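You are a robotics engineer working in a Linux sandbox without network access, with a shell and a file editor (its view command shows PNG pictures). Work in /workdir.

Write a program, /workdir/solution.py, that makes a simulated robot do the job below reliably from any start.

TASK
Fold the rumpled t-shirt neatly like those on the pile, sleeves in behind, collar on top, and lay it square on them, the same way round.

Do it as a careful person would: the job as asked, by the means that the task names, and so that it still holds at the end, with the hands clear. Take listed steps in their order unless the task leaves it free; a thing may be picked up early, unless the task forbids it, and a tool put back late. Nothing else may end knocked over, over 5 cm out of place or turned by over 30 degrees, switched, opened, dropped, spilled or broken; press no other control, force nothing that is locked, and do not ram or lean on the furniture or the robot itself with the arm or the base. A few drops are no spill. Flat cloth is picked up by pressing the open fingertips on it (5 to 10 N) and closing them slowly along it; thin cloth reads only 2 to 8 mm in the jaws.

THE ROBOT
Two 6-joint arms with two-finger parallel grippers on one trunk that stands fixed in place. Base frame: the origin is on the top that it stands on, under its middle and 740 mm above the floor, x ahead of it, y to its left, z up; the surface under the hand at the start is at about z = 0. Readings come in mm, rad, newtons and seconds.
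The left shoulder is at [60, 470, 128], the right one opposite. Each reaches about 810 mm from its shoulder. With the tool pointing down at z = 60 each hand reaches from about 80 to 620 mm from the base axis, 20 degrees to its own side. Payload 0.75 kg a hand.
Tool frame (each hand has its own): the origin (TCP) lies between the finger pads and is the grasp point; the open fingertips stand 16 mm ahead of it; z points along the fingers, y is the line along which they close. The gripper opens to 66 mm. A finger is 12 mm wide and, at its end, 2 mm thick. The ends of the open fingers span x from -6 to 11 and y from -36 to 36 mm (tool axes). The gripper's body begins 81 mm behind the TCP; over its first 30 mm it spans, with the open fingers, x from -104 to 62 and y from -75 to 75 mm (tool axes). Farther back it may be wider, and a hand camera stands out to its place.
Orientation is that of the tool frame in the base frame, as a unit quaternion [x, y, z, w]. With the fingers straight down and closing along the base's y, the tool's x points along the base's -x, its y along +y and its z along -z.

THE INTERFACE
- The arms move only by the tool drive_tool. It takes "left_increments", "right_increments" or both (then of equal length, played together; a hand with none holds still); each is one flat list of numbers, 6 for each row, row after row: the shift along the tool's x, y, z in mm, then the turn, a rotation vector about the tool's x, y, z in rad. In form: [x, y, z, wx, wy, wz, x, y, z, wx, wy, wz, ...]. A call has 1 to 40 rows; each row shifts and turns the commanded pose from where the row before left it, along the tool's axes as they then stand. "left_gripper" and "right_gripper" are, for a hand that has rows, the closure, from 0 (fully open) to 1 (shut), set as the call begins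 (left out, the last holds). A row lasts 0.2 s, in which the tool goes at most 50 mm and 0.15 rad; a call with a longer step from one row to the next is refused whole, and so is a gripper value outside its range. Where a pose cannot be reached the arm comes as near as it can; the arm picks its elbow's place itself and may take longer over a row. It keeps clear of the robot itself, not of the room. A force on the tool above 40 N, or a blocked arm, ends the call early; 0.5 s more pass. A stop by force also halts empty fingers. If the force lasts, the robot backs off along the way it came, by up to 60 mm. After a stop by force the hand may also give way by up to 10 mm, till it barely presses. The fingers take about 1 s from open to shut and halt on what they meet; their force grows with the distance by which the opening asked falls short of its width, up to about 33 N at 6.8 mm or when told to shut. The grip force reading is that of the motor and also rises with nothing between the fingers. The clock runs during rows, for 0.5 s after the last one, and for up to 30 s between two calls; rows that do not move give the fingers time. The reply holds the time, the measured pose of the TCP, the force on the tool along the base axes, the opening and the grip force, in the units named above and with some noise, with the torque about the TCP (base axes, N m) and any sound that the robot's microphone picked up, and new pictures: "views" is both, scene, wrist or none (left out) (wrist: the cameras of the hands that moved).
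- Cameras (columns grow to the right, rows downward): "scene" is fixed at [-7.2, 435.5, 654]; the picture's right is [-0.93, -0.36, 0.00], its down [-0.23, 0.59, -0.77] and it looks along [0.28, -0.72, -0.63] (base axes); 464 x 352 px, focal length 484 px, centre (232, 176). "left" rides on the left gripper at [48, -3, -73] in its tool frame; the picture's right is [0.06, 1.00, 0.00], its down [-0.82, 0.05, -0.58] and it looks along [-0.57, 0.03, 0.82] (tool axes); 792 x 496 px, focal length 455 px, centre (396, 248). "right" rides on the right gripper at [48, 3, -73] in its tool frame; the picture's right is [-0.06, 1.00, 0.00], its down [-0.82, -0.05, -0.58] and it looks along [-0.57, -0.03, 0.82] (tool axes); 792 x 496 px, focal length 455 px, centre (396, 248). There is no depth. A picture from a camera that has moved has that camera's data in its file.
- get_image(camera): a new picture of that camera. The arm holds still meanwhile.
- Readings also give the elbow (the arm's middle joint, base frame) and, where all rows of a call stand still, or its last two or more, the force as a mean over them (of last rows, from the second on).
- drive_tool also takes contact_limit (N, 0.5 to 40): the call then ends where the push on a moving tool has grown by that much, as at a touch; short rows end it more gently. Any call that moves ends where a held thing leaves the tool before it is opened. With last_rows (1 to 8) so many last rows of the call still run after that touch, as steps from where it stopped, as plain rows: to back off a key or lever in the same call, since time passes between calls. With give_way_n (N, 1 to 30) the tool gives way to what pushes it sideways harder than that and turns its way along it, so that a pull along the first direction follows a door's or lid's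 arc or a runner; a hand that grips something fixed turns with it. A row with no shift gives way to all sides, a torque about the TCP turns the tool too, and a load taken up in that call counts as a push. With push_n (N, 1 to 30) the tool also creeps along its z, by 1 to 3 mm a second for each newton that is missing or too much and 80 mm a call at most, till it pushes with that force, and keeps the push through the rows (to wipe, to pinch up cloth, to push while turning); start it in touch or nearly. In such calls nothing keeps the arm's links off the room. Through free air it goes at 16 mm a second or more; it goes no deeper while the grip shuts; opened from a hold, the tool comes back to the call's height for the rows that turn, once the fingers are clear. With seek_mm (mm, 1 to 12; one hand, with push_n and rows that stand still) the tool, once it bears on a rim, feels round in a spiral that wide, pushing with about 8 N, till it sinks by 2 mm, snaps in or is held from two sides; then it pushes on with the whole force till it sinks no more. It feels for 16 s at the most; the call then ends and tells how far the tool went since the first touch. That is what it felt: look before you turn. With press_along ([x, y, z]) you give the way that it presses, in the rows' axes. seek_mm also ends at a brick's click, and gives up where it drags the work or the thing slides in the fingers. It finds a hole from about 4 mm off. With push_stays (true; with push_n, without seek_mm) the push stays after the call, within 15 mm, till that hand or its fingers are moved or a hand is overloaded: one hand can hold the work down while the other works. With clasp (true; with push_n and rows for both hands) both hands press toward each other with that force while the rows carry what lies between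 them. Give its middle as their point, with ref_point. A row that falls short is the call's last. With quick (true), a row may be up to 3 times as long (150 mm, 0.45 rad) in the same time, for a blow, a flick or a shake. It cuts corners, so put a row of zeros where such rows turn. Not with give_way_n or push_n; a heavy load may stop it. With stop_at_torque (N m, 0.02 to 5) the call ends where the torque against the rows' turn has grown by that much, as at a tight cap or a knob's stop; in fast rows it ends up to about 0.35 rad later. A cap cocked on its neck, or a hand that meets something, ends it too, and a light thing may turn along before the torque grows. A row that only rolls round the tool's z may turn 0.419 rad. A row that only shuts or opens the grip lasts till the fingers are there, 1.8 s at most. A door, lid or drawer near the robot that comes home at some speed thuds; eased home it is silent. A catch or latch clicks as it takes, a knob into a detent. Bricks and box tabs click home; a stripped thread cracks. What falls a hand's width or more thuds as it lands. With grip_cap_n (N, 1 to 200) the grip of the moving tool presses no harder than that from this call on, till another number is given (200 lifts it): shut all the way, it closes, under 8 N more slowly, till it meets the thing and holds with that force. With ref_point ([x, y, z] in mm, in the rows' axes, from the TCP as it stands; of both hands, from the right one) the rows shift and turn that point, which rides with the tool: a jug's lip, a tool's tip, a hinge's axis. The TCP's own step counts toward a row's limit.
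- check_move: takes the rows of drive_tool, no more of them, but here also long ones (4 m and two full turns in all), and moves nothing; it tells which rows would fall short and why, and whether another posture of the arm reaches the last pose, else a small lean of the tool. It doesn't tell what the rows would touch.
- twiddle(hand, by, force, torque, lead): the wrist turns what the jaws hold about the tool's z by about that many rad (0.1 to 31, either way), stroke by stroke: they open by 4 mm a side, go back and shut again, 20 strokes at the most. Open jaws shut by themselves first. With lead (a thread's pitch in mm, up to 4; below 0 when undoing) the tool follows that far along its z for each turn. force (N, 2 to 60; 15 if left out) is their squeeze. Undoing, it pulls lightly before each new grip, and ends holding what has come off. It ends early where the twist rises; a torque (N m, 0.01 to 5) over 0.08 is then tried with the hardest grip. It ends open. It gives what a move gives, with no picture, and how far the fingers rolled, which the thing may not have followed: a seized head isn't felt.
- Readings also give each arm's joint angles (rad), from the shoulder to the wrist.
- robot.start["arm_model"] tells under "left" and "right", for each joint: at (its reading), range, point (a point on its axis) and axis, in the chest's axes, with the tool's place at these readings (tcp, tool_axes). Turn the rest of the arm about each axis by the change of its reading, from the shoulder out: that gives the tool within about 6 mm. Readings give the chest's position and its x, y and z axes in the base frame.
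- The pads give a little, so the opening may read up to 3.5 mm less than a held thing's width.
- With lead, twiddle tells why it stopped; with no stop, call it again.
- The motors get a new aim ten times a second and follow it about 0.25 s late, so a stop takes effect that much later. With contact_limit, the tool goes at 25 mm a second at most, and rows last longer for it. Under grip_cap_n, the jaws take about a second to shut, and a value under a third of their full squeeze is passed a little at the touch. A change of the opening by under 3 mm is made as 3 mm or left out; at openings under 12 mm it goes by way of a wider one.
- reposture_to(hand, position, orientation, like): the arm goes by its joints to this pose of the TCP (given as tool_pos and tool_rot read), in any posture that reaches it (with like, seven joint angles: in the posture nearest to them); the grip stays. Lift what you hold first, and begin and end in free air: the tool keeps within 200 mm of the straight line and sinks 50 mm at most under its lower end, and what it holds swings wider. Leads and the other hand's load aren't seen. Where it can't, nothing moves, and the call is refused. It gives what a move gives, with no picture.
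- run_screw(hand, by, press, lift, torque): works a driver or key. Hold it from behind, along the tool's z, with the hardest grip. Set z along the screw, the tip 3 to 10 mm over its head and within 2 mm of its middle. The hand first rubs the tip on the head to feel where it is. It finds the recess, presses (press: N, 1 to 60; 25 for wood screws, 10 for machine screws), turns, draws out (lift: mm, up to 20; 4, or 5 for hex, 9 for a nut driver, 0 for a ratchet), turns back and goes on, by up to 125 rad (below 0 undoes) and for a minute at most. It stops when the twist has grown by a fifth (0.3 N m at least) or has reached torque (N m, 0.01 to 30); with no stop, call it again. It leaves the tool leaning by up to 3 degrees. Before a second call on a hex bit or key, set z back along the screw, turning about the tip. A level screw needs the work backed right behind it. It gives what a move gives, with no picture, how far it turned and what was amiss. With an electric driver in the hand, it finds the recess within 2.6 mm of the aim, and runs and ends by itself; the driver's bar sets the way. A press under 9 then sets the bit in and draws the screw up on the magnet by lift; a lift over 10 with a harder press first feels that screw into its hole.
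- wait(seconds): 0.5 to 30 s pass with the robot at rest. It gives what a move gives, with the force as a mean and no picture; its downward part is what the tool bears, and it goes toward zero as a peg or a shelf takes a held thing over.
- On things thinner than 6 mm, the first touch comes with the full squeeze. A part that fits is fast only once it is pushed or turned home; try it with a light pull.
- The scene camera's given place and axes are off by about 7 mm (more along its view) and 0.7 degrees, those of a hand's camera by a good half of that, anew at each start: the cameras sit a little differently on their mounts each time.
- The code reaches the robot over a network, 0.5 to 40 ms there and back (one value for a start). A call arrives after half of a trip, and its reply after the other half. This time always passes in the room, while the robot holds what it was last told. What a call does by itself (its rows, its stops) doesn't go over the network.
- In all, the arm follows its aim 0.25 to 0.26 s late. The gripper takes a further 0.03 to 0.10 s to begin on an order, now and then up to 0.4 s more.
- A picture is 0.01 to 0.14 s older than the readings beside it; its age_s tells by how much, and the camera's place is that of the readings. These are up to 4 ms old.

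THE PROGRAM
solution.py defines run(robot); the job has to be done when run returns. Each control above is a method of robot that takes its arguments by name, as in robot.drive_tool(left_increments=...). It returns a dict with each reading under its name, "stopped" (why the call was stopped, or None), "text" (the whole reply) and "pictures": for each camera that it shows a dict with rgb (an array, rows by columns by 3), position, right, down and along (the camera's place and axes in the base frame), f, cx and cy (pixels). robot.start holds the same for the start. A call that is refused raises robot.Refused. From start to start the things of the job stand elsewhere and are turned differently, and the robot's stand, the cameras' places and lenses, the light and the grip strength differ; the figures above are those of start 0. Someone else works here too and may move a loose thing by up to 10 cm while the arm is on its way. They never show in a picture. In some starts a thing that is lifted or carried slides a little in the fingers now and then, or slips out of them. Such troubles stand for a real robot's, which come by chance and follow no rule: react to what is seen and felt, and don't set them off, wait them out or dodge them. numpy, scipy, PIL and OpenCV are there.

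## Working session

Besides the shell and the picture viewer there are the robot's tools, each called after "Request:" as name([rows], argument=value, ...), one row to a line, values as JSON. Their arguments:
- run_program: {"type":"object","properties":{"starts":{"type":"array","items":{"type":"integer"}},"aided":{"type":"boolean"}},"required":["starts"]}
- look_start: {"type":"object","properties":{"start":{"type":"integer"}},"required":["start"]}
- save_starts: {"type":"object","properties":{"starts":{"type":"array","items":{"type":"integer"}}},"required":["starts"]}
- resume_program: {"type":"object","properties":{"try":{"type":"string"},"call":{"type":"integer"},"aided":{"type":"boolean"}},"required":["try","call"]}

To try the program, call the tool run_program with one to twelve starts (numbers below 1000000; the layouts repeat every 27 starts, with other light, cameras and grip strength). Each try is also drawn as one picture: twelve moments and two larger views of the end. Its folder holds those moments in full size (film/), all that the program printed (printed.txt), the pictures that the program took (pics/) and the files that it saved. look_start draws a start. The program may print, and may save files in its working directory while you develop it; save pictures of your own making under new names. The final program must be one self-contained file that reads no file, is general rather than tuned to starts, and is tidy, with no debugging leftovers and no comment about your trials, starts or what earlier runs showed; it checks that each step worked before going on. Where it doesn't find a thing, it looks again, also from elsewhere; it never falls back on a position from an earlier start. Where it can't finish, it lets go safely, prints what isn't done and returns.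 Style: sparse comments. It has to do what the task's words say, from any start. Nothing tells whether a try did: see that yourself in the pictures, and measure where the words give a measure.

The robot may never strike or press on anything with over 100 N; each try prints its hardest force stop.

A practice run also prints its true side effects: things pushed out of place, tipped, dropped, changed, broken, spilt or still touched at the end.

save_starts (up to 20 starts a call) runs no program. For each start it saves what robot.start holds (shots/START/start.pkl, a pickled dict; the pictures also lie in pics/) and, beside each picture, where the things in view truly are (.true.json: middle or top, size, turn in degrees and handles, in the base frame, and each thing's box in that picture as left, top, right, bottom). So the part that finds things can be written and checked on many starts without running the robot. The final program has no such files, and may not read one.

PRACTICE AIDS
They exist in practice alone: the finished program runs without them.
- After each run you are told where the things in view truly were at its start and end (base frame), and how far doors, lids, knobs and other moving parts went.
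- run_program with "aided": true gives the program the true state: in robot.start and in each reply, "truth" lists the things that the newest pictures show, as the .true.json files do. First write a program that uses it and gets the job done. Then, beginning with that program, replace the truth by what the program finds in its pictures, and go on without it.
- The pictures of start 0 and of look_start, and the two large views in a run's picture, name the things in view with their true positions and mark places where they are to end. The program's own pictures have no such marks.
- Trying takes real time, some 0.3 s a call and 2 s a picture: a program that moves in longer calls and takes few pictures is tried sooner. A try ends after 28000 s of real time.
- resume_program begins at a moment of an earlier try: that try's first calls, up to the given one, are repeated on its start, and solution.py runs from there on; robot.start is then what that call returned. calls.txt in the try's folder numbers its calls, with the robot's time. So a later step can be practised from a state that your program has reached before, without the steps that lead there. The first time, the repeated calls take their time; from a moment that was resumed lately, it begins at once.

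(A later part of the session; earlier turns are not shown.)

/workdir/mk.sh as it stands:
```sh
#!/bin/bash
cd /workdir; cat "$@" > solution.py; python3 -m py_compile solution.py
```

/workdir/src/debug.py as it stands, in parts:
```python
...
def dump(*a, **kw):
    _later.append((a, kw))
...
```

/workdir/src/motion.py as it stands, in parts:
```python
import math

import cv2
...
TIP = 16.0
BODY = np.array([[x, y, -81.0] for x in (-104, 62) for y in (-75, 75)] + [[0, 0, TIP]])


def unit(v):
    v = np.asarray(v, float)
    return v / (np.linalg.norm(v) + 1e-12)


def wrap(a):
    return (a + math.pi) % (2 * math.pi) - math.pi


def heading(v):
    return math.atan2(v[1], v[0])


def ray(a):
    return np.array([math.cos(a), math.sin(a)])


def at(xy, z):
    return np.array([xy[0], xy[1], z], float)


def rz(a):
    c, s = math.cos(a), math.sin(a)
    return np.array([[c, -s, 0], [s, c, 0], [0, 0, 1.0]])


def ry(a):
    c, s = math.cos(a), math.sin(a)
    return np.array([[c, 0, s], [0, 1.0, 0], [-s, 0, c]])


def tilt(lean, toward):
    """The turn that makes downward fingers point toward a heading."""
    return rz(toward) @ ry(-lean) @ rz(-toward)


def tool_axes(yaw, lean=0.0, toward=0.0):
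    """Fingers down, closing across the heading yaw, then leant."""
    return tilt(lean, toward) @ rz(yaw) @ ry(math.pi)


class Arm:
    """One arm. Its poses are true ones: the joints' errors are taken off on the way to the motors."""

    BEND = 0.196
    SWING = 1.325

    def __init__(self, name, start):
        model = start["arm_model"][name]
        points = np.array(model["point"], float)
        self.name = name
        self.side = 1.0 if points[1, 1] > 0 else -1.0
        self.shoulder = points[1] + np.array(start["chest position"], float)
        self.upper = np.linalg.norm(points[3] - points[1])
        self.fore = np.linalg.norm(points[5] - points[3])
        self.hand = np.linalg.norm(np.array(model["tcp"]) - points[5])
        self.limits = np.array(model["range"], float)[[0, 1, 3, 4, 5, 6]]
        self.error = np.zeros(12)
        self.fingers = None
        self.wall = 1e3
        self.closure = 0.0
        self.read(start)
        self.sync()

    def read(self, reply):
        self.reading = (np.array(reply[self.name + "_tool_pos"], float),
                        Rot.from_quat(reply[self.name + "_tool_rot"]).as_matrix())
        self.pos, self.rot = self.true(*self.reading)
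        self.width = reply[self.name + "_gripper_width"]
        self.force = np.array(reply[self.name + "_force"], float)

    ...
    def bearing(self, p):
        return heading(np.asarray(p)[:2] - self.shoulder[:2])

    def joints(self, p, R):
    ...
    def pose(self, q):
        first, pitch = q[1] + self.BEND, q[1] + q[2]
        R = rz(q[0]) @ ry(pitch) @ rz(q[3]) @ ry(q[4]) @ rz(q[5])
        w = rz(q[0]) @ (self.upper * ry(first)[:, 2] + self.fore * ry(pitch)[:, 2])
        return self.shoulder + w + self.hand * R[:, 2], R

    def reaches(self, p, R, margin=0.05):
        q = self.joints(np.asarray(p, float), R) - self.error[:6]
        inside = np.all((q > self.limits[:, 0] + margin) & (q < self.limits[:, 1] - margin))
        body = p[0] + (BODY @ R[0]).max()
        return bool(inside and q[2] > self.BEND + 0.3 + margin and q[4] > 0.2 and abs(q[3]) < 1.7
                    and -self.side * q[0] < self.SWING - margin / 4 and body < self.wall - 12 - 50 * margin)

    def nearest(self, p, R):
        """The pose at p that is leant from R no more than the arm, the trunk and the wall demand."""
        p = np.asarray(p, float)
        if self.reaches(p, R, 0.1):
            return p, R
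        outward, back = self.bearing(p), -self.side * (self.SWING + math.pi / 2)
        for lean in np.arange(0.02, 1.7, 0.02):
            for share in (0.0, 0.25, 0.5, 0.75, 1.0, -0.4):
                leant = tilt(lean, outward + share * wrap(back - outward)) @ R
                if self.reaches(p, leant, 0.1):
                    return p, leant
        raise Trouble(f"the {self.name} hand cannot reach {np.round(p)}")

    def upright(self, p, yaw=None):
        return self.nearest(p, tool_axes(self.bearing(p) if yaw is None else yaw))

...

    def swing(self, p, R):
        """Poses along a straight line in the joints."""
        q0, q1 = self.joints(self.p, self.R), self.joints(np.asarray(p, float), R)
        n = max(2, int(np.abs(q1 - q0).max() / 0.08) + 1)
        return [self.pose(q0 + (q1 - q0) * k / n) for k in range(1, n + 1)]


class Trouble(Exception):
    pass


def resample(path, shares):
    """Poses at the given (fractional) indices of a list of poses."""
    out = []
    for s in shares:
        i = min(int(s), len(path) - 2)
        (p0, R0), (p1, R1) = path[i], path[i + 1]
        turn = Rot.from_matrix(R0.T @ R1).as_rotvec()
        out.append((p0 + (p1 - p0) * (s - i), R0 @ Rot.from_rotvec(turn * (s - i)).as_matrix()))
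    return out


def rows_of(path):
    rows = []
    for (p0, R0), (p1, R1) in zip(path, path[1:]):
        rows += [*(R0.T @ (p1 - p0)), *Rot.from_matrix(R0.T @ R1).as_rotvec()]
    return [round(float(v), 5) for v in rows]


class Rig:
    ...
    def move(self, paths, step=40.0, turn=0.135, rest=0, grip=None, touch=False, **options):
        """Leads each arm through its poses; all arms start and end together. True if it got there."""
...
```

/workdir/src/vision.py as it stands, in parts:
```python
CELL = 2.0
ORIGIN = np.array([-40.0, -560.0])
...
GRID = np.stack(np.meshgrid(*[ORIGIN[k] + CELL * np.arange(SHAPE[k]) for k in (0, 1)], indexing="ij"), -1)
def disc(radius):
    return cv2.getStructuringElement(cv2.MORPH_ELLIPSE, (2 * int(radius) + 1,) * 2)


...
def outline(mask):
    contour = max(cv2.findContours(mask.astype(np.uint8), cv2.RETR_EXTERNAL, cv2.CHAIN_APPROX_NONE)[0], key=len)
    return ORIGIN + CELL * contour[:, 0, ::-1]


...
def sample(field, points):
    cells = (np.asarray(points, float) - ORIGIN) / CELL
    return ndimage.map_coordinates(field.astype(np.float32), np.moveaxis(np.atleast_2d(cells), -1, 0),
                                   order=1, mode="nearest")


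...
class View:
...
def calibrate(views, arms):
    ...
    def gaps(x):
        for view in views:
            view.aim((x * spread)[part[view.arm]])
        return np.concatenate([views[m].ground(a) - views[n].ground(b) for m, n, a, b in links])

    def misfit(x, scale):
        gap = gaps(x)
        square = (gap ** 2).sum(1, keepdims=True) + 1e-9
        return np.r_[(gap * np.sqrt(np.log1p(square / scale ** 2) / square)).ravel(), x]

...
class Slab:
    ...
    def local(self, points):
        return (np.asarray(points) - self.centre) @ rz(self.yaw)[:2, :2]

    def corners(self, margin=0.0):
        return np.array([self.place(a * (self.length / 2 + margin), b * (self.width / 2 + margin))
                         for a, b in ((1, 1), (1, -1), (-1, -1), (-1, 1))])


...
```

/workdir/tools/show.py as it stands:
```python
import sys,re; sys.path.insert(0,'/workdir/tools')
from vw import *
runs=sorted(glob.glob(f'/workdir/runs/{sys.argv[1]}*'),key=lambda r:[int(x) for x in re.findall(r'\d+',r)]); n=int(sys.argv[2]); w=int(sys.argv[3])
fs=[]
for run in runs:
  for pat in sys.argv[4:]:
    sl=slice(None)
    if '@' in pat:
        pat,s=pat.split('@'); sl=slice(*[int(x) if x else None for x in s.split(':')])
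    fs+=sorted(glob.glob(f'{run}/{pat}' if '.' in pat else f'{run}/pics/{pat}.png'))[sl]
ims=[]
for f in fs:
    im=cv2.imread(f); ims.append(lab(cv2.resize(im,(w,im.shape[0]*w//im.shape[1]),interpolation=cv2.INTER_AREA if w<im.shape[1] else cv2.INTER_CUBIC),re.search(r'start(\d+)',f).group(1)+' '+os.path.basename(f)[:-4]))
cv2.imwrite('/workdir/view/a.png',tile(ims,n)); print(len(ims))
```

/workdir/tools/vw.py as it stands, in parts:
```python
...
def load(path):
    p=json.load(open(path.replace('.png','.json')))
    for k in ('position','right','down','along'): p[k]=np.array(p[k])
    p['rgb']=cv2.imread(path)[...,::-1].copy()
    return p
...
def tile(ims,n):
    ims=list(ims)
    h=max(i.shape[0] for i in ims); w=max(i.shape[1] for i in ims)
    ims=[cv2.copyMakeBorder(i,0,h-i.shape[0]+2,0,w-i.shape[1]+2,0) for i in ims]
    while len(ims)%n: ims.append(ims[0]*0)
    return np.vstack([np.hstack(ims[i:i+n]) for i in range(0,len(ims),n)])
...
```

View /workdir/view/b.png

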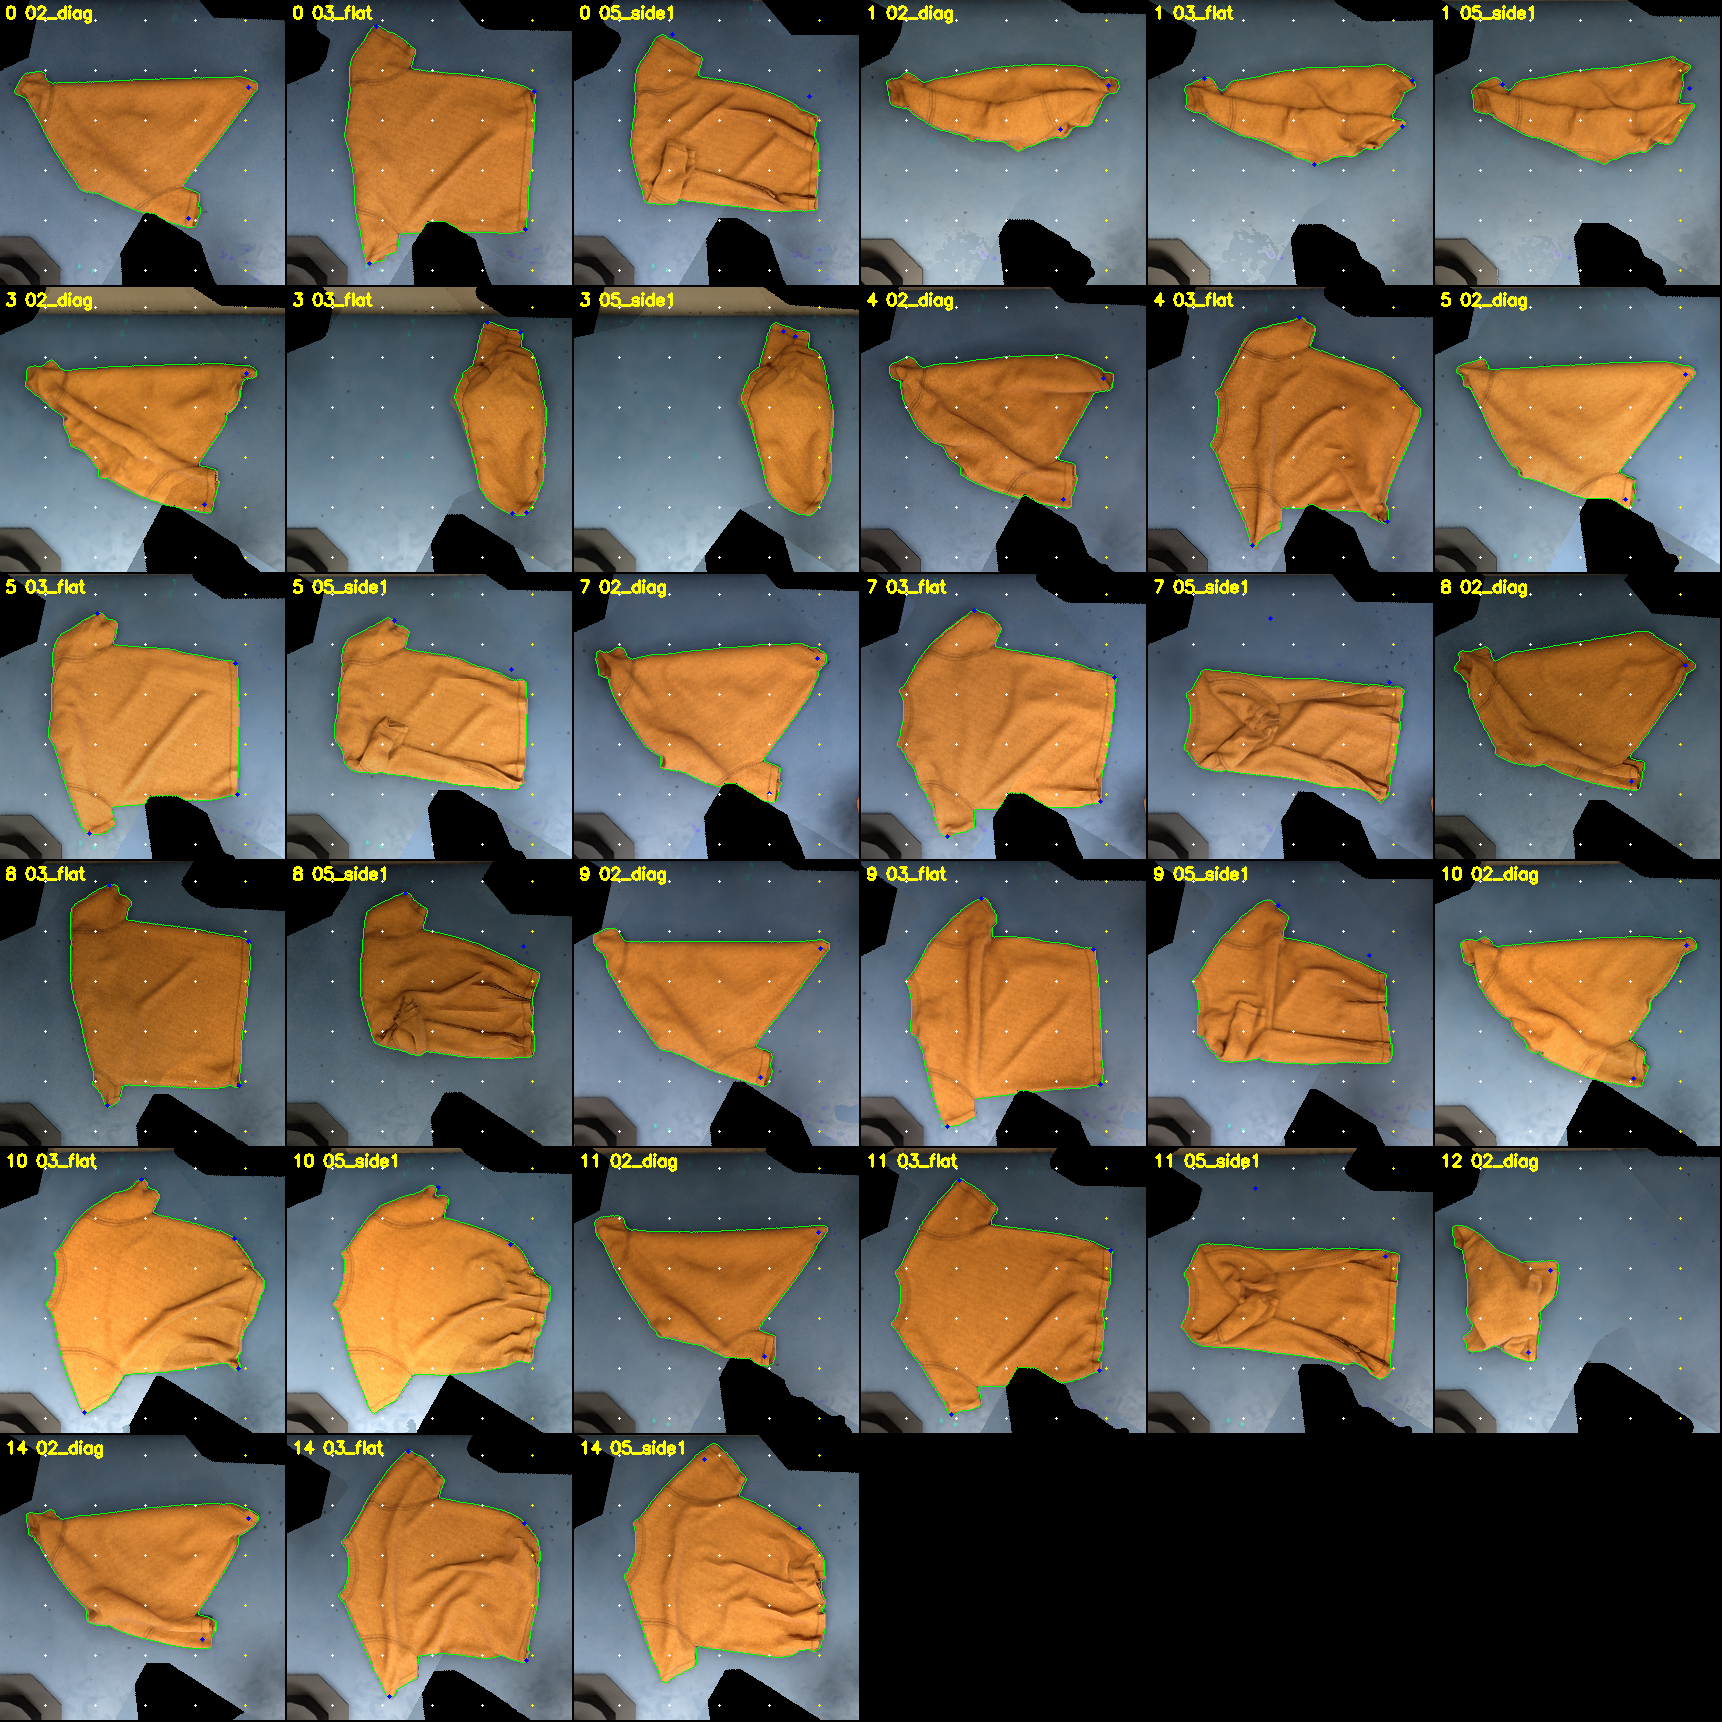

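```bash
cd /workdir; grep -v truth runs/011_start1/printed.txt | cut -c1-420 | head -14; grep -h "out of reach" runs/011_start3/printed.txt | cut -c1-500 | head -3; ls runs/011_start7/film; python3 - <<'E'
import cv2,glob,numpy as np
fs=sorted(glob.glob('runs/011_start7/film/*.png'))
ims=[cv2.imread(f) for f in fs]; print([i.shape for i in ims])
sel=[ims[i] for i in (3,5,7,8)]
sel=[cv2.resize(i,(800,800*i.shape[0]//i.shape[1])) for i in sel]
cv2.imwrite('view/a.png',np.vstack([np.hstack(sel[:2]),np.hstack(sel[2:])]))
import pickle
s=pickle.load(open('shots/7/start.pkl','rb')); print(s['arm_model']['left']['range'])
E
```

```text
layout 1
t 14.8 wall 642.0
pinch True 3.0 25.6
length 403.50434443089665
pinch True 3.7 47.0
side 131.60414706833927 1.8049175614183413
pinch True 8.1 1.9 71.0
#27 t72.7 (19s) n17 L[380, 94, 112] w4.1 Fz-8.4 R[480, -14, 99] w1.5 Fz4.8  {'left hand out of reach, approached as far as the arm can': 'row 3 (row 3: the arm would meet the other arm; short by 5.0 mm and 0.0 rad)'}
#28 t73.6 (10s) n10 L[372, 104, 142] w4.1 Fz1.1 R[468, -7, 107] w1.5 Fz-1.5  {'right hand out of reach, approached as far as the arm can': 'row 1 (row 1: the arm would meet the other arm; short by 40.0 mm and 0.07 rad)'}
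4.1 1.5
flat 94.14881836751856 [(np.float64(-98.65143958555059), np.float64(199.36873743819046)), (np.float64(98.65143958555058), np.float64(396.99356854701983))] 439.73268828043894 79.8
#32 t83.3 (3s) n16 L[351, 156, 191] w35.9 Fz-5.1 R[380, 8, 186] w35.5 Fz5.7 stopped in row 15 (right hand): the force on the tool passed its limit at 40 N (the readings are from after the stop) (hand on the other arm); the commanded pose is now the measured one 
#33 t84.7 (1s) n6 L[362, 166, 134] w35.9 Fz-5.9 R[406, -11, 127] w35.5 Fz-3.3 stopped in row 5 (left hand): the arm was blocked (hand on the other arm); the commanded pose is now the measured one 
pinch False 0.0 0.0 87.5
#34 t88.1 (3s) n17 L[293, 97, 260] w36.0 Fz-2.6 R[239, 39, 256] w35.0 Fz-3.9 stopped in row 14 (left hand): the arm was blocked (hand on the other arm); the commanded pose is now the measured one {'left hand out of reach, approached as far as the arm can': 'row 13 (row 13: the arm would meet the other arm; short by 18.0 mm and 0.122 rad)', 'right hand out of reach, approached as far as the arm can': 'row 13 (row 13: the arm would meet the other arm; short by 9.0 mm and 0.07 rad)'}
#35 t89.2 (1s) n10 L[290, 89, 220] w36.0 Fz2.9 R[230, 40, 218] w36.0 Fz6.3  {'left hand out of reach, approached as far as the arm can': 'row 3 (row 3: the arm would meet the other arm; short by 8.0 mm and 0.052 rad)'}
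#38 t92.8 (2s) n11 L[291, 88, 208] w0.0 Fz0.7 R[228, 40, 208] w0.0 Fz9.7  {'left hand out of reach, approached as far as the arm can': 'row 1 (row 1: the arm would meet the other arm; short by 27.0 mm and 0.052 rad)', 'right hand out of reach, approached as far as the arm can': 'row 1 (row 1: the arm would meet the other arm; short by 9.0 mm and 0.017 rad)'}
00_0s.png
01_13s.png
02_33s.png
03_47s.png
04_68s.png
05_76s.png
06_94s.png
07_102s.png
08_121s.png
09_137s.png
10_156s.png
11_167s.png
[(400, 640, 3), (400, 640, 3), (400, 640, 3), (400, 640, 3), (400, 640, 3), (400, 640, 3), (400, 640, 3), (400, 640, 3), (400, 640, 3), (400, 640, 3), (400, 640, 3), (400, 640, 3)]
[[-3.05433, 3.05433], [-1.81514, 1.22173], [0.0, 0.0], [0.03491, 3.10669], [-3.05433, 3.05433], [-1.8326, 2.19911], [-3.05433, 3.05433]]
```

View /workdir/view/a.png

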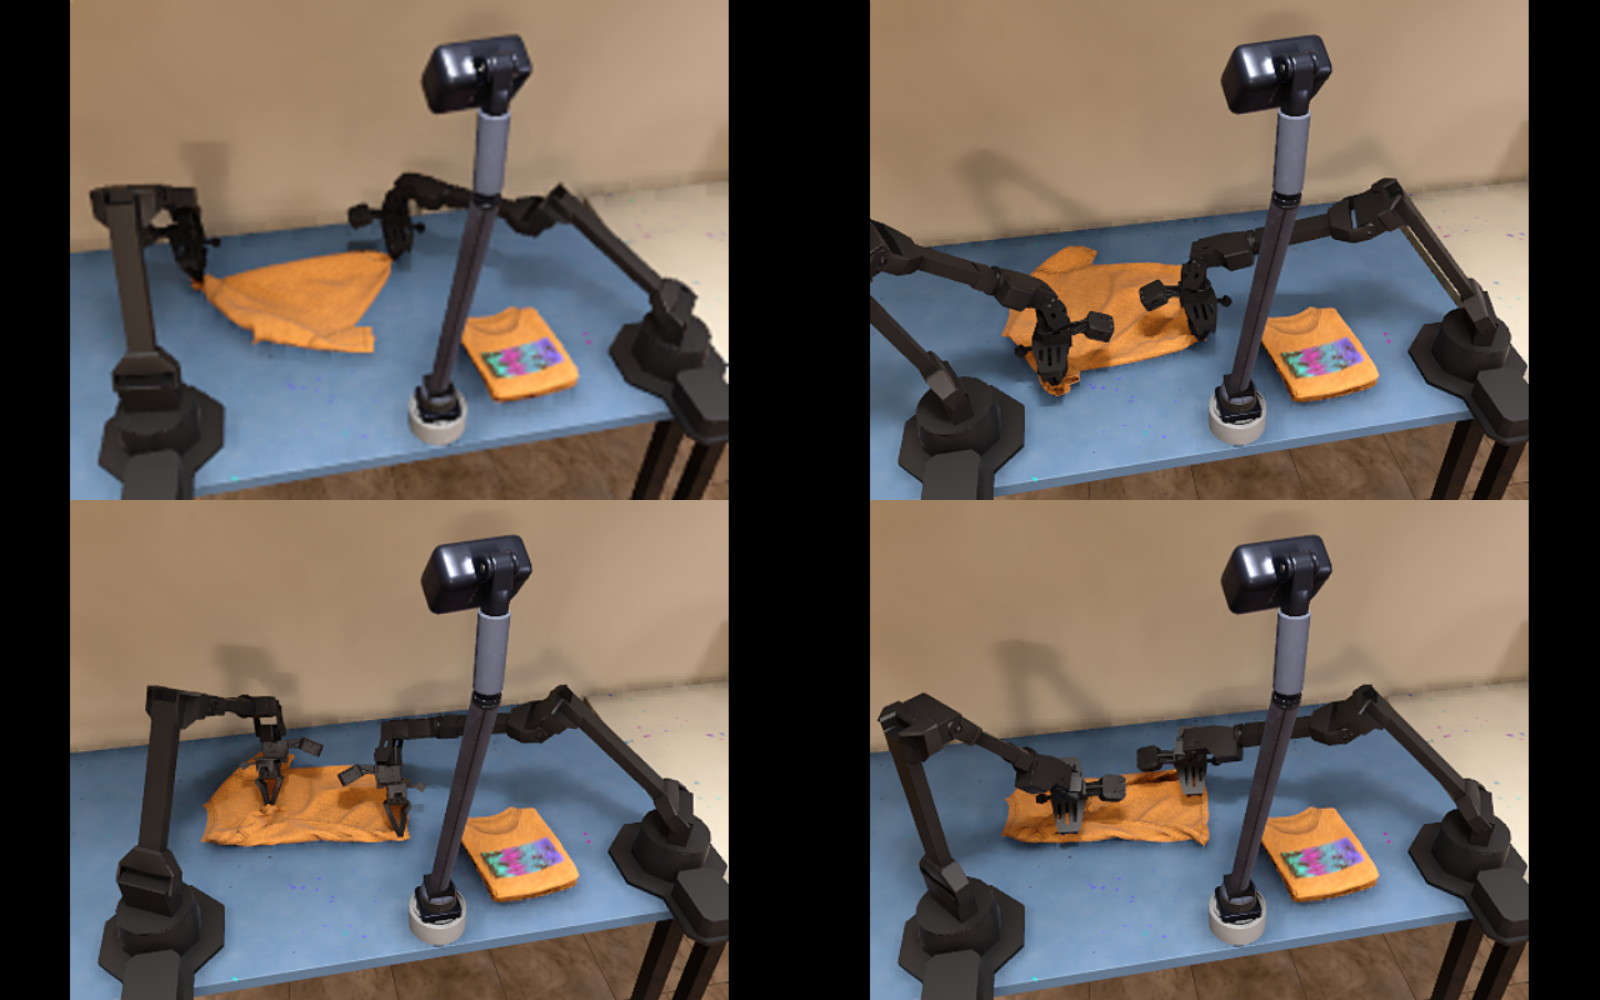

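```bash
cd /workdir; cat > exp/k2.py <<'E'

import pickle
def run(robot):
    g = Rig(robot); L, R = g.left, g.right
    rng = np.random.default_rng(int(abs(L.p[0] * 10)))
    g.move({L: L.swing(*L.upright([330, 170, 260])), R: R.swing(*R.upright([330, -170, 260]))}, grip=0.5)
    out = []
    while len(out) < 260:
        a = rng.uniform(0, 2.2); u = at(ray(a), 0); c = np.array([330, 0, 200.0]); dz = rng.uniform(-20, 20)
        Rs = {}
        for arm in (L, R):
            b = arm.bearing(c)
            Rs[arm] = tool_axes(b + rng.uniform(-2.7, 2.7), rng.uniform(0, 0.9), b + rng.uniform(-1.2, 1.2))
        far = {L: c + 140 * u + [0, 0, dz], R: c - 140 * u}; near = {L: c + [0, 0, dz], R: c}
        if not all(arm.reaches(p[arm], Rs[arm], 0.05) for arm in (L, R) for p in (far, near)): continue
        kw = {}
        for arm in (L, R):
            mid = at(c[:2] + [0, 190 * arm.side], 260)
            b = arm.bearing(mid); y1 = arm.bearing(c) + arm.joints(far[arm], Rs[arm])[5]
            way = [(arm.p, arm.R), (mid, tool_axes(b + 0.5 * arm.joints(far[arm], Rs[arm])[5])), (far[arm] + [0, 60 * arm.side, 0], Rs[arm]), (far[arm], Rs[arm])]
            way += [(far[arm] + (near[arm] - far[arm]) * k / 14, Rs[arm]) for k in range(1, 15)]
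            kw[arm.name + '_increments'] = rows_of(way)
        try: r = robot.check_move(**kw)
        except robot.Refused as e: r = {'text': 'refused ' + str(e)}
        out.append((far[L], near[L], Rs[L], far[R], near[R], Rs[R], r['text']))
    pickle.dump(out, open('probe.pkl', 'wb'))
E
./mk.sh src/motion.py exp/k2.py
```

```text
(no output)
```

Request:
run_program(starts=[7,11], aided=true)

```text
start 7: the program ran to its end; ended at 3 s after 261 calls; force stops 0; side effects: none; picture: runs/012_start7/film.png
truly, at the start (base frame, mm): orange t-shirt middle [254.0, 144.0, 26.0], its own corners (two of the hem, then the upper outer ends) [[272.0, 139.0, 1.0], [235.0, 194.0, 1.0], [212.0, 229.0, 5.0], [324.0, 74.0, 1.0]], the middle of its top edge [248.0, 259.0, 1.0], 24% lying open; folded orange t-shirt middle [122.0, -178.0, 31.0], turned -83.0 degrees; folded orange t-shirt middle [135.0, -180.0, 10.0], turned -85.0 degrees
truly, at the end (base frame, mm): orange t-shirt middle [254.0, 144.0, 26.0], its own corners (two of the hem, then the upper outer ends) [[272.0, 139.0, 1.0], [235.0, 194.0, 1.0], [212.0, 229.0, 5.0], [324.0, 74.0, 1.0]], the middle of its top edge [248.0, 259.0, 1.0], 24% lying open; folded orange t-shirt middle [122.0, -178.0, 31.0], turned -83.0 degrees; folded orange t-shirt middle [135.0, -180.0, 10.0], turned -85.0 degrees

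start 11: the program ran to its end; ended at 3 s after 261 calls; force stops 0; side effects: none; picture: runs/012_start11/film.png
truly, at the start (base frame, mm): orange t-shirt middle [241.0, -20.0, 26.0], its own corners (two of the hem, then the upper outer ends) [[255.0, -32.0, 1.0], [244.0, 34.0, 1.0], [237.0, 75.0, 5.0], [276.0, -112.0, 1.0]], the middle of its top edge [283.0, 88.0, 1.0], 24% lying open; folded orange t-shirt middle [295.0, -307.0, 31.0], turned -81.0 degrees
truly, at the end (base frame, mm): orange t-shirt middle [241.0, -20.0, 26.0], its own corners (two of the hem, then the upper outer ends) [[255.0, -32.0, 1.0], [244.0, 34.0, 1.0], [237.0, 75.0, 5.0], [276.0, -112.0, 1.0]], the middle of its top edge [283.0, 88.0, 1.0], 24% lying open; folded orange t-shirt middle [295.0, -307.0, 31.0], turned -81.0 degrees; folded orange t-shirt middle [309.0, -307.0, 10.0], turned -83.0 degrees
```

```bash
cd /workdir; python3 - <<'E'
import pickle,collections,re
d=pickle.load(open('runs/012_start7/probe.pkl','rb'))+pickle.load(open('runs/012_start11/probe.pkl','rb'))
for x in d[:4]: print(x[-1][:500]); print()
c=collections.Counter(re.sub(r'[\d.]+','#',x[-1])[:150] for x in d)
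for k,v in c.most_common(8): print(v,k)
E
```

```text
left hand would fall short: row 2, 3, 4, 5, 6, 7, 8, 9, 10, 11, 12, 13, 14, 15, 16, 17 (row 2: joint 6 at its end (1 is at the shoulder); short by 28.0 mm and 1.187 rad; another posture of the arm reaches the last pose)

left hand would fall short: row 2, 3, 4, 5, 6, 7, 8, 9, 10, 11, 12, 13, 14, 15, 16, 17 (row 2: joint 6 at its end (1 is at the shoulder); short by 20.0 mm and 0.698 rad; another posture of the arm reaches the last pose)

every row is in reach

left hand would fall short: row 2, 3, 4, 5, 6, 7, 8, 9, 10, 11, 12, 13, 14, 15, 16, 17 (row 2: joint 6 at its end (1 is at the shoulder); short by 17.0 mm and 0.559 rad; another posture of the arm reaches the last pose)

234 every row is in reach
111 left hand would fall short: row #, #, #, #, #, #, #, #, #, #, #, #, #, #, #, # (row #: joint # at its end (# is at the shoulder); short by # mm and # 
68 right hand would fall short: row #, #, #, #, #, #, #, #, #, #, #, #, #, #, #, # (row #: joint # at its end (# is at the shoulder); short by # mm and #
52 left hand would fall short: row #, #, # (row #: the arm would meet the other arm; short by # mm and # rad; another posture of the arm reaches the last
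30 left hand would fall short: row #, # (row #: the arm would meet the other arm; short by # mm and # rad; another posture of the arm reaches the last po
21 left hand would fall short: row # (row #: the arm would meet the other arm; short by # mm and # rad; another posture of the arm reaches the last pose)
2 right hand would fall short: row #, #, #, #, #, #, # (row #: joint # at its end (# is at the shoulder); short by # mm and # rad; another posture of th
1 left hand would fall short: row #, #, #, #, #, #, #, #, #, #, #, #, #, #, # (row #: joint # at its end (# is at the shoulder); short by # mm and # rad
```

```bash
cd /workdir; cat > exp/k2.py <<'E'

import pickle
def run(robot):
    g = Rig(robot); L, R = g.left, g.right
    rng = np.random.default_rng(int(abs(L.p[0] * 10)))
    g.move({L: L.swing(*L.upright([300, 260, 260])), R: R.swing(*R.upright([330, -170, 260]))}, grip=0.5)
    out = []
    c = np.array([310, -30, 200.0])
    def draw(arm):
        b = arm.bearing(c)
        return tool_axes(b + rng.uniform(-2.7, 2.7), rng.uniform(0, 0.9), b + rng.uniform(-1.2, 1.2))
    for i in range(12):
        RR = draw(R)
        while not R.reaches(c, RR, 0.1): RR = draw(R)
        g.move({R: R.swing(c, RR)}, step=80, turn=0.25, quick=True, rest=2)
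        for j in range(22):
            while True:
                a = rng.uniform(0, 2.2); near = c + [0, 0, rng.uniform(-20, 20)]; far = near + 280 * at(ray(a), 0); RL = draw(L)
                if all(L.reaches(p, RL, 0.05) for p in (far, near + 0.3 * (far - near))): break
            sw = L.swing(far, RL); sw = sw[len(sw) // 4::max(1, len(sw) // 4)][:3]
            way = [(L.p, L.R)] + sw + [(far, RL)]; k0 = len(way) - 1
            way += [(far + (near - far) * k / 28, RL) for k in range(1, 29)]
            try: r = robot.check_move(left_increments=rows_of(way))
            except robot.Refused as e: r = {'text': 'refused ' + str(e)}
            out.append((far, near, RL, R.pos, R.rot, k0, r['text']))
    pickle.dump(out, open('probe.pkl', 'wb'))
E
./mk.sh src/motion.py exp/k2.py
```

```text
(no output)
```

Request:
run_program(starts=[7,11])

```text
start 7: the program ran to its end; ended at 29 s after 277 calls; force stops 0; side effects: none; picture: runs/013_start7/film.png
truly, at the start (base frame, mm): orange t-shirt middle [254.0, 144.0, 26.0], its own corners (two of the hem, then the upper outer ends) [[272.0, 139.0, 1.0], [235.0, 194.0, 1.0], [212.0, 229.0, 5.0], [324.0, 74.0, 1.0]], the middle of its top edge [248.0, 259.0, 1.0], 24% lying open; folded orange t-shirt middle [122.0, -178.0, 31.0], turned -83.0 degrees; folded orange t-shirt middle [135.0, -180.0, 10.0], turned -85.0 degrees
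truly, at the end (base frame, mm): orange t-shirt middle [254.0, 144.0, 26.0], its own corners (two of the hem, then the upper outer ends) [[272.0, 139.0, 1.0], [235.0, 194.0, 1.0], [212.0, 229.0, 5.0], [324.0, 74.0, 1.0]], the middle of its top edge [248.0, 259.0, 1.0], 24% lying open; folded orange t-shirt middle [122.0, -178.0, 31.0], turned -83.0 degrees; folded orange t-shirt middle [135.0, -180.0, 10.0], turned -85.0 degrees

start 11: the program ran to its end; ended at 36 s after 277 calls; force stops 0; side effects: none; picture: runs/013_start11/film.png
truly, at the start (base frame, mm): orange t-shirt middle [241.0, -20.0, 26.0], its own corners (two of the hem, then the upper outer ends) [[255.0, -32.0, 1.0], [244.0, 34.0, 1.0], [237.0, 75.0, 5.0], [276.0, -112.0, 1.0]], the middle of its top edge [283.0, 88.0, 1.0], 24% lying open; folded orange t-shirt middle [295.0, -307.0, 31.0], turned -81.0 degrees
truly, at the end (base frame, mm): orange t-shirt middle [241.0, -20.0, 26.0], its own corners (two of the hem, then the upper outer ends) [[255.0, -32.0, 1.0], [244.0, 34.0, 1.0], [237.0, 75.0, 5.0], [276.0, -112.0, 1.0]], the middle of its top edge [283.0, 88.0, 1.0], 24% lying open; folded orange t-shirt middle [295.0, -307.0, 31.0], turned -81.0 degrees
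```

```bash
cd /workdir; cat > tools/fit_hand.py <<'E'
import pickle,re,numpy as np
from scipy import optimize
ns={}; exec(open('src/motion.py').read(),ns)
d=pickle.load(open('runs/013_start7/probe.pkl','rb'))+pickle.load(open('runs/013_start11/probe.pkl','rb'))
S=[]
for far,near,RL,pr,RR,k0,text in d:
    m=re.search(r'\(row (\d+): the arm would meet the other arm; short by ([\d.]+)',text)
    if m and int(m.group(1))>k0:
        k=int(m.group(1))-k0; s=(k*10-min(float(m.group(2)),10))/280
        S.append((far+(near-far)*s,RL,pr,RR))
print(len(d),len(S)); sep=np.array([np.linalg.norm(s[0]-s[2]) for s in S]); print(np.percentile(sep,[0,10,50,90,100]))
PL,RL,PR,RR=[np.array([s[k] for s in S]) for k in range(4)]
X0=np.array([(0,0,0,22),(0,18,-45,26),(0,45,-100,36),(0,0,-150,42),(0,0,-200,50),(48,0,-85,20),(-85,0,-105,35),(-110,0,-125,35)],float)
def full(X): return np.vstack([X,X[[1,2]]*(1,-1,1,1)])
def gap(X):
    X=full(X); a=PL[:,None]+np.einsum('nij,kj->nki',RL,X[:,:3]); b=PR[:,None]+np.einsum('nij,kj->nki',RR,X[:,:3])
    return (np.linalg.norm(a[:,:,None]-b[:,None],axis=3)-X[:,3,None]-X[:,3]).min((1,2))
print('before',np.percentile(gap(X0),[0,5,50,95,100]).round(1))
r=optimize.least_squares(lambda x:np.r_[gap(X0+x.reshape(-1,4)),0.4*x],np.zeros(X0.size),loss='soft_l1',f_scale=4)
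X=X0+r.x.reshape(-1,4); print(X.round()); print('after',np.percentile(gap(X),[0,5,25,50,75,95,99,100]).round(1))
E
python3 tools/fit_hand.py
```

```text
528 322
[  4.81347578  19.07870302  54.47329039 117.87552961 181.30800498]
before [-68.1 -57.3 -35.3 -15.9   4.4]
[[   9.   -5.   13.    6.]
 [ -10.    9.  -40.   11.]
 [  -6.   65.  -91.   16.]
 [   3.    0. -160.   38.]
 [  -2.   -0. -165.   40.]
 [  51.   -5.  -73.   13.]
 [ -94.   11. -104.   15.]
 [ -96.    1. -113.   20.]]
after [-25.  -10.9  -3.   -0.1   3.3   8.5  11.4  14.1]
```

```bash
cd /workdir; cat >> tools/fit_hand.py <<'E'
X1=np.array([(0,0,0,14),(0,15,-42,18),(0,55,-95,26),(0,0,-100,30),(0,0,-150,38),(0,0,-200,45),(50,0,-78,16),(-55,0,-105,18),(-96,0,-112,28)],float)
print('chosen',np.percentile(gap(X1),[0,5,25,50,75,95,99,100]).round(1))
E
python3 tools/fit_hand.py | tail -1; python3 tools/show.py 011_start7 2 700 '043_*' '031_*'; cat tools/vw.py
```

```text
chosen [-53.3 -40.2 -29.5 -21.8 -12.2  -2.1   4.4  11.7]
2
import numpy as np, cv2, json, pickle, glob, os
def load(path):
    p=json.load(open(path.replace('.png','.json')))
    for k in ('position','right','down','along'): p[k]=np.array(p[k])
    p['rgb']=cv2.imread(path)[...,::-1].copy()
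    return p
def project(p,P):
    d=np.asarray(P,float)-p['position']; z=d@p['along']
    return np.stack([p['cx']+p['f']*(d@p['right'])/z,p['cy']+p['f']*(d@p['down'])/z],-1),z
def top(p,z=0,xr=(-100,700),yr=(-650,750),s=2.,grid=True):
    X,Y=np.meshgrid(np.arange(xr[1],xr[0],-s),np.arange(yr[1],yr[0],-s),indexing='ij')
    uv,d=project(p,np.stack([X,Y,np.full_like(X,z)],-1)); uv[d<1]=-9
    im=cv2.remap(p['rgb'][...,::-1],uv[...,0].astype('f4')-.5,uv[...,1].astype('f4')-.5,cv2.INTER_CUBIC)
    if grid:
        for x in range(int(np.ceil(xr[0]/100))*100,int(xr[1]),100):
            for y in range(int(np.ceil(yr[0]/100))*100,int(yr[1]),100):
                cv2.drawMarker(im,(int((yr[1]-y)/s),int((xr[1]-x)/s)),(255,255,255) if x and y else (0,255,255),0,5)
    return im
def tile(ims,n):
    ims=list(ims)
    h=max(i.shape[0] for i in ims); w=max(i.shape[1] for i in ims)
    ims=[cv2.copyMakeBorder(i,0,h-i.shape[0]+2,0,w-i.shape[1]+2,0) for i in ims]
    while len(ims)%n: ims.append(ims[0]*0)
    return np.vstack([np.hstack(ims[i:i+n]) for i in range(0,len(ims),n)])
def lab(im,t):
    im=np.ascontiguousarray(im); cv2.putText(im,str(t),(5,18),0,0.55,(0,255,255),2); return im
```

View /workdir/view/a.png

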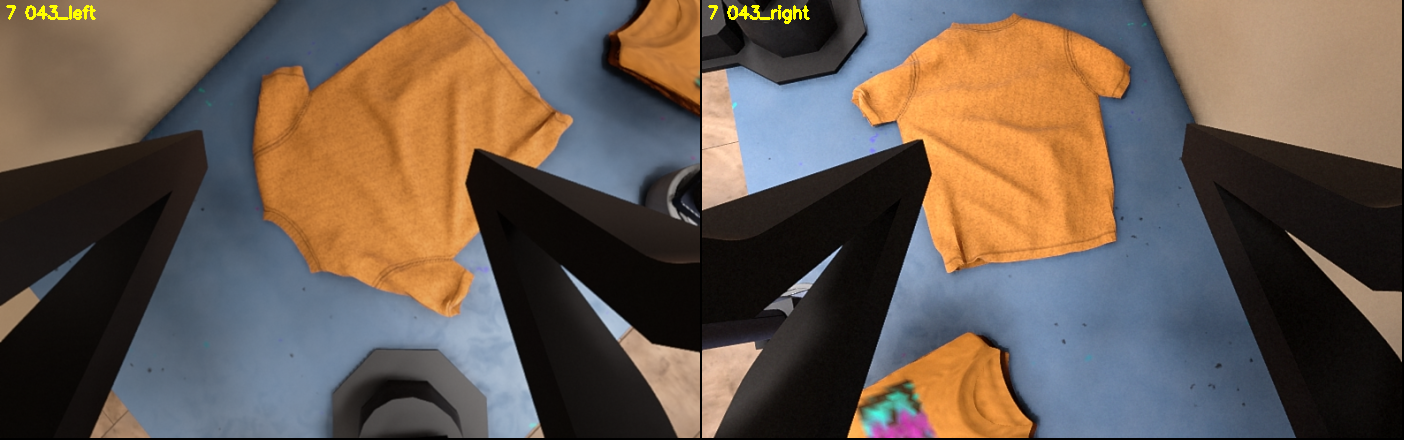

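```bash
cd /workdir; cp -r src src_011; python3 - <<'E'
s=open('src/motion.py').read()
s=s.replace('import math\n','import itertools\nimport math\n',1)
s=s.replace('''BODY = np.array([[x, y, -81.0] for x in (-104, 62) for y in (-75, 75)] + [[0, 0, TIP]])
''','''QUARTER = math.pi / 2
# The hand as balls in the tool's frame: x, y, z and radius.
HAND = np.array([(0, 0, 0, 14), (0, 15, -42, 18), (0, -15, -42, 18), (0, 55, -95, 26), (0, -55, -95, 26),
                 (0, 0, -100, 30), (0, 0, -150, 38), (0, 0, -200, 45), (50, 0, -78, 16), (-55, 0, -105, 18),
                 (-96, 0, -112, 28)], float)


class Trouble(Exception):
    pass
''')
s=s.replace('''class Trouble(Exception):
    pass


def resample''','''def gap(one, other):
    """The free room between two hands, given by their poses."""
    a, b = (p + HAND[:, :3] @ R.T for p, R in (one, other))
    return (np.linalg.norm(a[:, None] - b, axis=2) - HAND[:, 3, None] - HAND[:, 3]).min()


def resample''')
s=s.replace('''    return tilt(lean, toward) @ rz(yaw) @ ry(math.pi)
''','''    return rz(toward) @ ry(-lean) @ rz(yaw - toward) * (-1, 1, -1)


def pose_of(mark):
    """A mark holds the fingertips' place, the hand's yaw, and its lean as a vector in the table's plane."""
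    R = tool_axes(mark[3], math.hypot(mark[4], mark[5]), heading(mark[4:]))
    return mark[:3] - TIP * R[:, 2], R


def mark(xy, z, yaw=0.0, lean=(0.0, 0.0)):
    return np.array([xy[0], xy[1], z, yaw, *lean], float)
''')
a=s.index('    def reaches(self'); b=s.index('    def swing(self')
s=s[:a]+'''    def strain(self, p, R, yaw=None):
        """By how much the pose passes each bound of the arm and the room, in rad or in 100 mm."""
        q = self.joints(p, R) - self.error[:6]
        if yaw is not None:
            q[5] = q[0] - yaw + wrap(q[5] - q[0] + yaw)
        balls, size = p + HAND[:, :3] @ R.T, HAND[:, 3]
        low = balls[:, 2] - size
        floor = self.pile.top * np.clip(1 - self.pile.outside(balls[:, :2]) / 40, 0, 1) if self.pile else 0.0
        base = np.hypot(np.linalg.norm(balls[:, :2] - self.shoulder[:2], axis=1), np.maximum(balls[:, 2] - 140, 0))
        room = [np.linalg.norm(p - self.hand * R[:, 2] - self.shoulder) - (self.upper + self.fore - 16),
                (balls[:, 0] + size).max() - (self.wall - 14), (floor + 6 - low)[1:].max(),
                (62 + size - base).max(), (42 + size - np.linalg.norm(balls[:, :2], axis=1)).max()]
        return np.maximum(np.r_[np.array(room) / 100, self.limits[:, 0] + 0.1 - q, q - self.limits[:, 1] + 0.1,
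                                0.25 - q[4], abs(q[3]) - 1.7, 4 * (-self.side * q[0] - self.SWING)], 0)

    def reaches(self, p, R):
        return self.strain(np.asarray(p, float), R).max() < 0.03

    def mark(self):
        z, bearing = self.R[:, 2], self.bearing(self.p)
        lean = math.acos(np.clip(-z[2], -1, 1))
        yaw = heading(-(tilt(-lean, heading(z)) @ self.R)[:, 0])
        roll = bearing - self.joints(self.p, self.R)[5]
        return np.r_[self.p + TIP * z, roll + wrap(yaw - roll), lean * unit(z[:2])]

'''+s[b:]
s=s.replace("SWING = 1.325","SWING = 1.3")
s=s.replace("        self.wall = 1e3\n","        self.wall, self.pile = 1e3, None\n")
s=s.replace('''def resample(path''','''def settle(wanted, before=None, level=False):
    """The marks nearest to the wanted ones that the arms can hold together, and what the changes cost.

    Only yaw and lean are changed. With level, both fingertips of a hand are kept equally high."""
    arms = list(wanted)

    def marks(x):
        return {arm: wanted[arm] + np.r_[0, 0, 0, change] for arm, change in zip(arms, x.reshape(-1, 3))}

    def faults(x):
        poses = {arm: (*pose_of(m), m[3]) for arm, m in marks(x).items()}
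        near = [max(0.0, 10 - gap(*(pose[:2] for pose in poses.values()))) / 100] if len(arms) > 1 else []
        return np.concatenate([arm.strain(*pose) for arm, pose in poses.items()] + [near])

    def misfit(x):
        slant = [4.0 * level * m[4:] @ ray(m[3] + QUARTER) for m in marks(x).values()]
        return np.r_[x * np.tile((1.0 + level, 1, 1), len(arms)), slant, 0.5 * (x - start), 25 * faults(x)]

    start = np.zeros(3 * len(arms)) if before is None else before
    fit = optimize.least_squares(misfit, start + 0.01, method="lm", ftol=3e-3, xtol=3e-3, max_nfev=20 * len(start))
    if faults(fit.x).max() > 0.03:
        raise Trouble(" and ".join(f"the {arm.name} hand cannot get to {np.round(wanted[arm][:3])}" for arm in arms))
    return marks(fit.x), fit.x, fit.cost


def resample(path''')
open('src/motion.py','w').write(s)
s=open('src/vision.py').read()
s=s.replace('''    def corners(self, margin''','''    def outside(self, points):
        return np.linalg.norm(np.maximum(np.abs(self.local(points)) - (self.length / 2, self.width / 2), 0), axis=-1)

    def corners(self, margin''').replace('math.pi / 2','QUARTER')
s=s.replace('''        gap = gaps(x)
        square = (gap ** 2).sum(1, keepdims=True) + 1e-9
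        return np.r_[(gap * np''','''        apart = gaps(x)
        square = (apart ** 2).sum(1, keepdims=True) + 1e-9
        return np.r_[(apart * np''')
open('src/vision.py','w').write(s)
E
cat > /tmp/t1.py <<'E'
import sys,time,pickle; sys.path.insert(0,'/workdir/tools')
from vw import *
ns={}; exec(''.join(open(f'/workdir/src/{f}.py').read() for f in ('motion','vision','shape')),ns); globals().update(ns)
st=pickle.load(open('/workdir/shots/7/start.pkl','rb')); L,R=Arm('left',st),Arm('right',st)
print(L.joints(L.p,L.R).round(2),L.mark().round(2),R.mark().round(2))
print(np.abs(tool_axes(.3,.5,1.1)-tilt(.5,1.1)@rz(.3)@ry(math.pi)).max())
for ridge in (0,QUARTER):
  for fl in itertools.product((0,math.pi),repeat=2):
    w={}
    for arm,xy,f in zip((L,R),((415,15),(265,15)),fl):
        b=arm.bearing(xy); w[arm]=mark(xy,0,b+wrap(ridge+f-b))
    t=time.time()
    try: m,x,c=settle(w,level=True); print(round(ridge,1),np.round(fl,1),x.round(2),round(c,2),round(time.time()-t,3))
    except Trouble as e: print(ridge,fl,e)
# tips on heaps
ims=[]
c=lambda p: tuple(int(round(x)) for x in ((np.asarray(p)[:2]-ORIGIN)/CELL)[::-1])
for f in sorted(glob.glob('/workdir/runs/011_*/m00_heap.png')):
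    m=cv2.imread(f,0)>0; e=outline(m); mid=GRID[m].mean(0)
    share=cv2.filter2D(m.astype(np.float32),-1,disc(22).astype(np.float32)/disc(22).sum())
    sh=sample(share,e); r=np.linalg.norm(e-mid,axis=1)
    pk=[i for i in np.nonzero(sh==ndimage.minimum_filter1d(sh,41,mode='wrap'))[0] if sh[i]<.42]
    print(f[14:25],[(round(heading(e[i]-mid),1),int(r[i]),round(float(sh[i]),2)) for i in sorted(pk,key=lambda i:sh[i])[:5]])
E
python3 /tmp/t1.py
```

```text
[-0.31 -0.24  1.61 -0.    1.78 -0.31] [ 3.2657e+02  3.8493e+02  2.7740e+02  0.0000e+00 -1.0000e-02  0.0000e+00] [ 3.9564e+02 -4.7003e+02  1.8850e+02 -0.0000e+00 -1.0000e-02 -0.0000e+00]
1.1102230246251565e-16
0 [0 0] [0.   0.   0.   0.   0.16 0.  ] 0.02 0.017
0 [0.  3.1] [0. 0. 0. 0. 0. 0.] 0.0 0.033
0 [3.1 0. ] [ 0.23 -0.06 -0.01  0.1   0.07 -0.24] 0.73 0.017
0 [3.1 3.1] [ 0.01 -0.15 -0.08 -0.05 -0.02  0.02] 0.08 0.011
1.6 [0 0] [ 0.03 -0.03  0.01  0.06  0.06 -0.27] 0.08 0.015
1.6 [0.  3.1] [ 0.03 -0.03  0.01  0.06  0.06 -0.27] 0.08 0.015
1.6 [3.1 0. ] [ 0.03 -0.03  0.01  0.06  0.06 -0.27] 0.08 0.015
1.6 [3.1 3.1] [ 0.03 -0.03  0.01  0.06  0.06 -0.27] 0.08 0.015
011_start0/ [(1.6, 137, 0.25), (-1.1, 141, 0.31), (2.6, 116, 0.35), (-2.8, 107, 0.38), (-1.8, 108, 0.39)]
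011_start1/ [(2.0, 136, 0.27), (-0.7, 140, 0.32), (3.0, 114, 0.35), (-1.3, 109, 0.37), (1.1, 103, 0.42)]
011_start10 [(1.8, 138, 0.24), (-0.8, 141, 0.32), (2.9, 115, 0.36), (-1.5, 108, 0.38), (-2.6, 106, 0.4)]
011_start11 [(1.5, 135, 0.27), (-1.1, 139, 0.33), (-1.9, 108, 0.36), (-1.8, 110, 0.36), (2.5, 114, 0.37)]
011_start12 [(1.5, 132, 0.27), (-1.2, 139, 0.31), (2.5, 116, 0.34), (-2.7, 102, 0.38), (-1.9, 108, 0.39)]
011_start14 [(2.3, 138, 0.26), (-0.4, 141, 0.31), (-2.9, 114, 0.37), (-1.0, 111, 0.38)]
011_start3/ [(2.1, 137, 0.26), (-0.6, 140, 0.32), (3.1, 113, 0.36), (-1.2, 111, 0.39), (-2.4, 105, 0.42)]
011_start4/ [(2.0, 137, 0.25), (-0.6, 139, 0.32), (3.1, 117, 0.33), (-1.3, 109, 0.38), (-1.3, 109, 0.38)]
011_start5/ [(1.7, 137, 0.25), (2.8, 117, 0.32), (-1.0, 139, 0.32), (-1.6, 109, 0.35), (-2.4, 105, 0.38)]
011_start7/ [(1.9, 137, 0.24), (-0.7, 137, 0.33), (3.0, 113, 0.36), (-1.5, 107, 0.38), (-2.5, 104, 0.4)]
011_start8/ [(2.0, 137, 0.26), (-0.7, 140, 0.32), (3.0, 115, 0.36), (-1.3, 109, 0.38), (1.1, 105, 0.41)]
011_start9/ [(1.7, 137, 0.25), (-1.0, 139, 0.32), (2.8, 115, 0.35), (-1.7, 108, 0.36), (0.9, 106, 0.41)]
```

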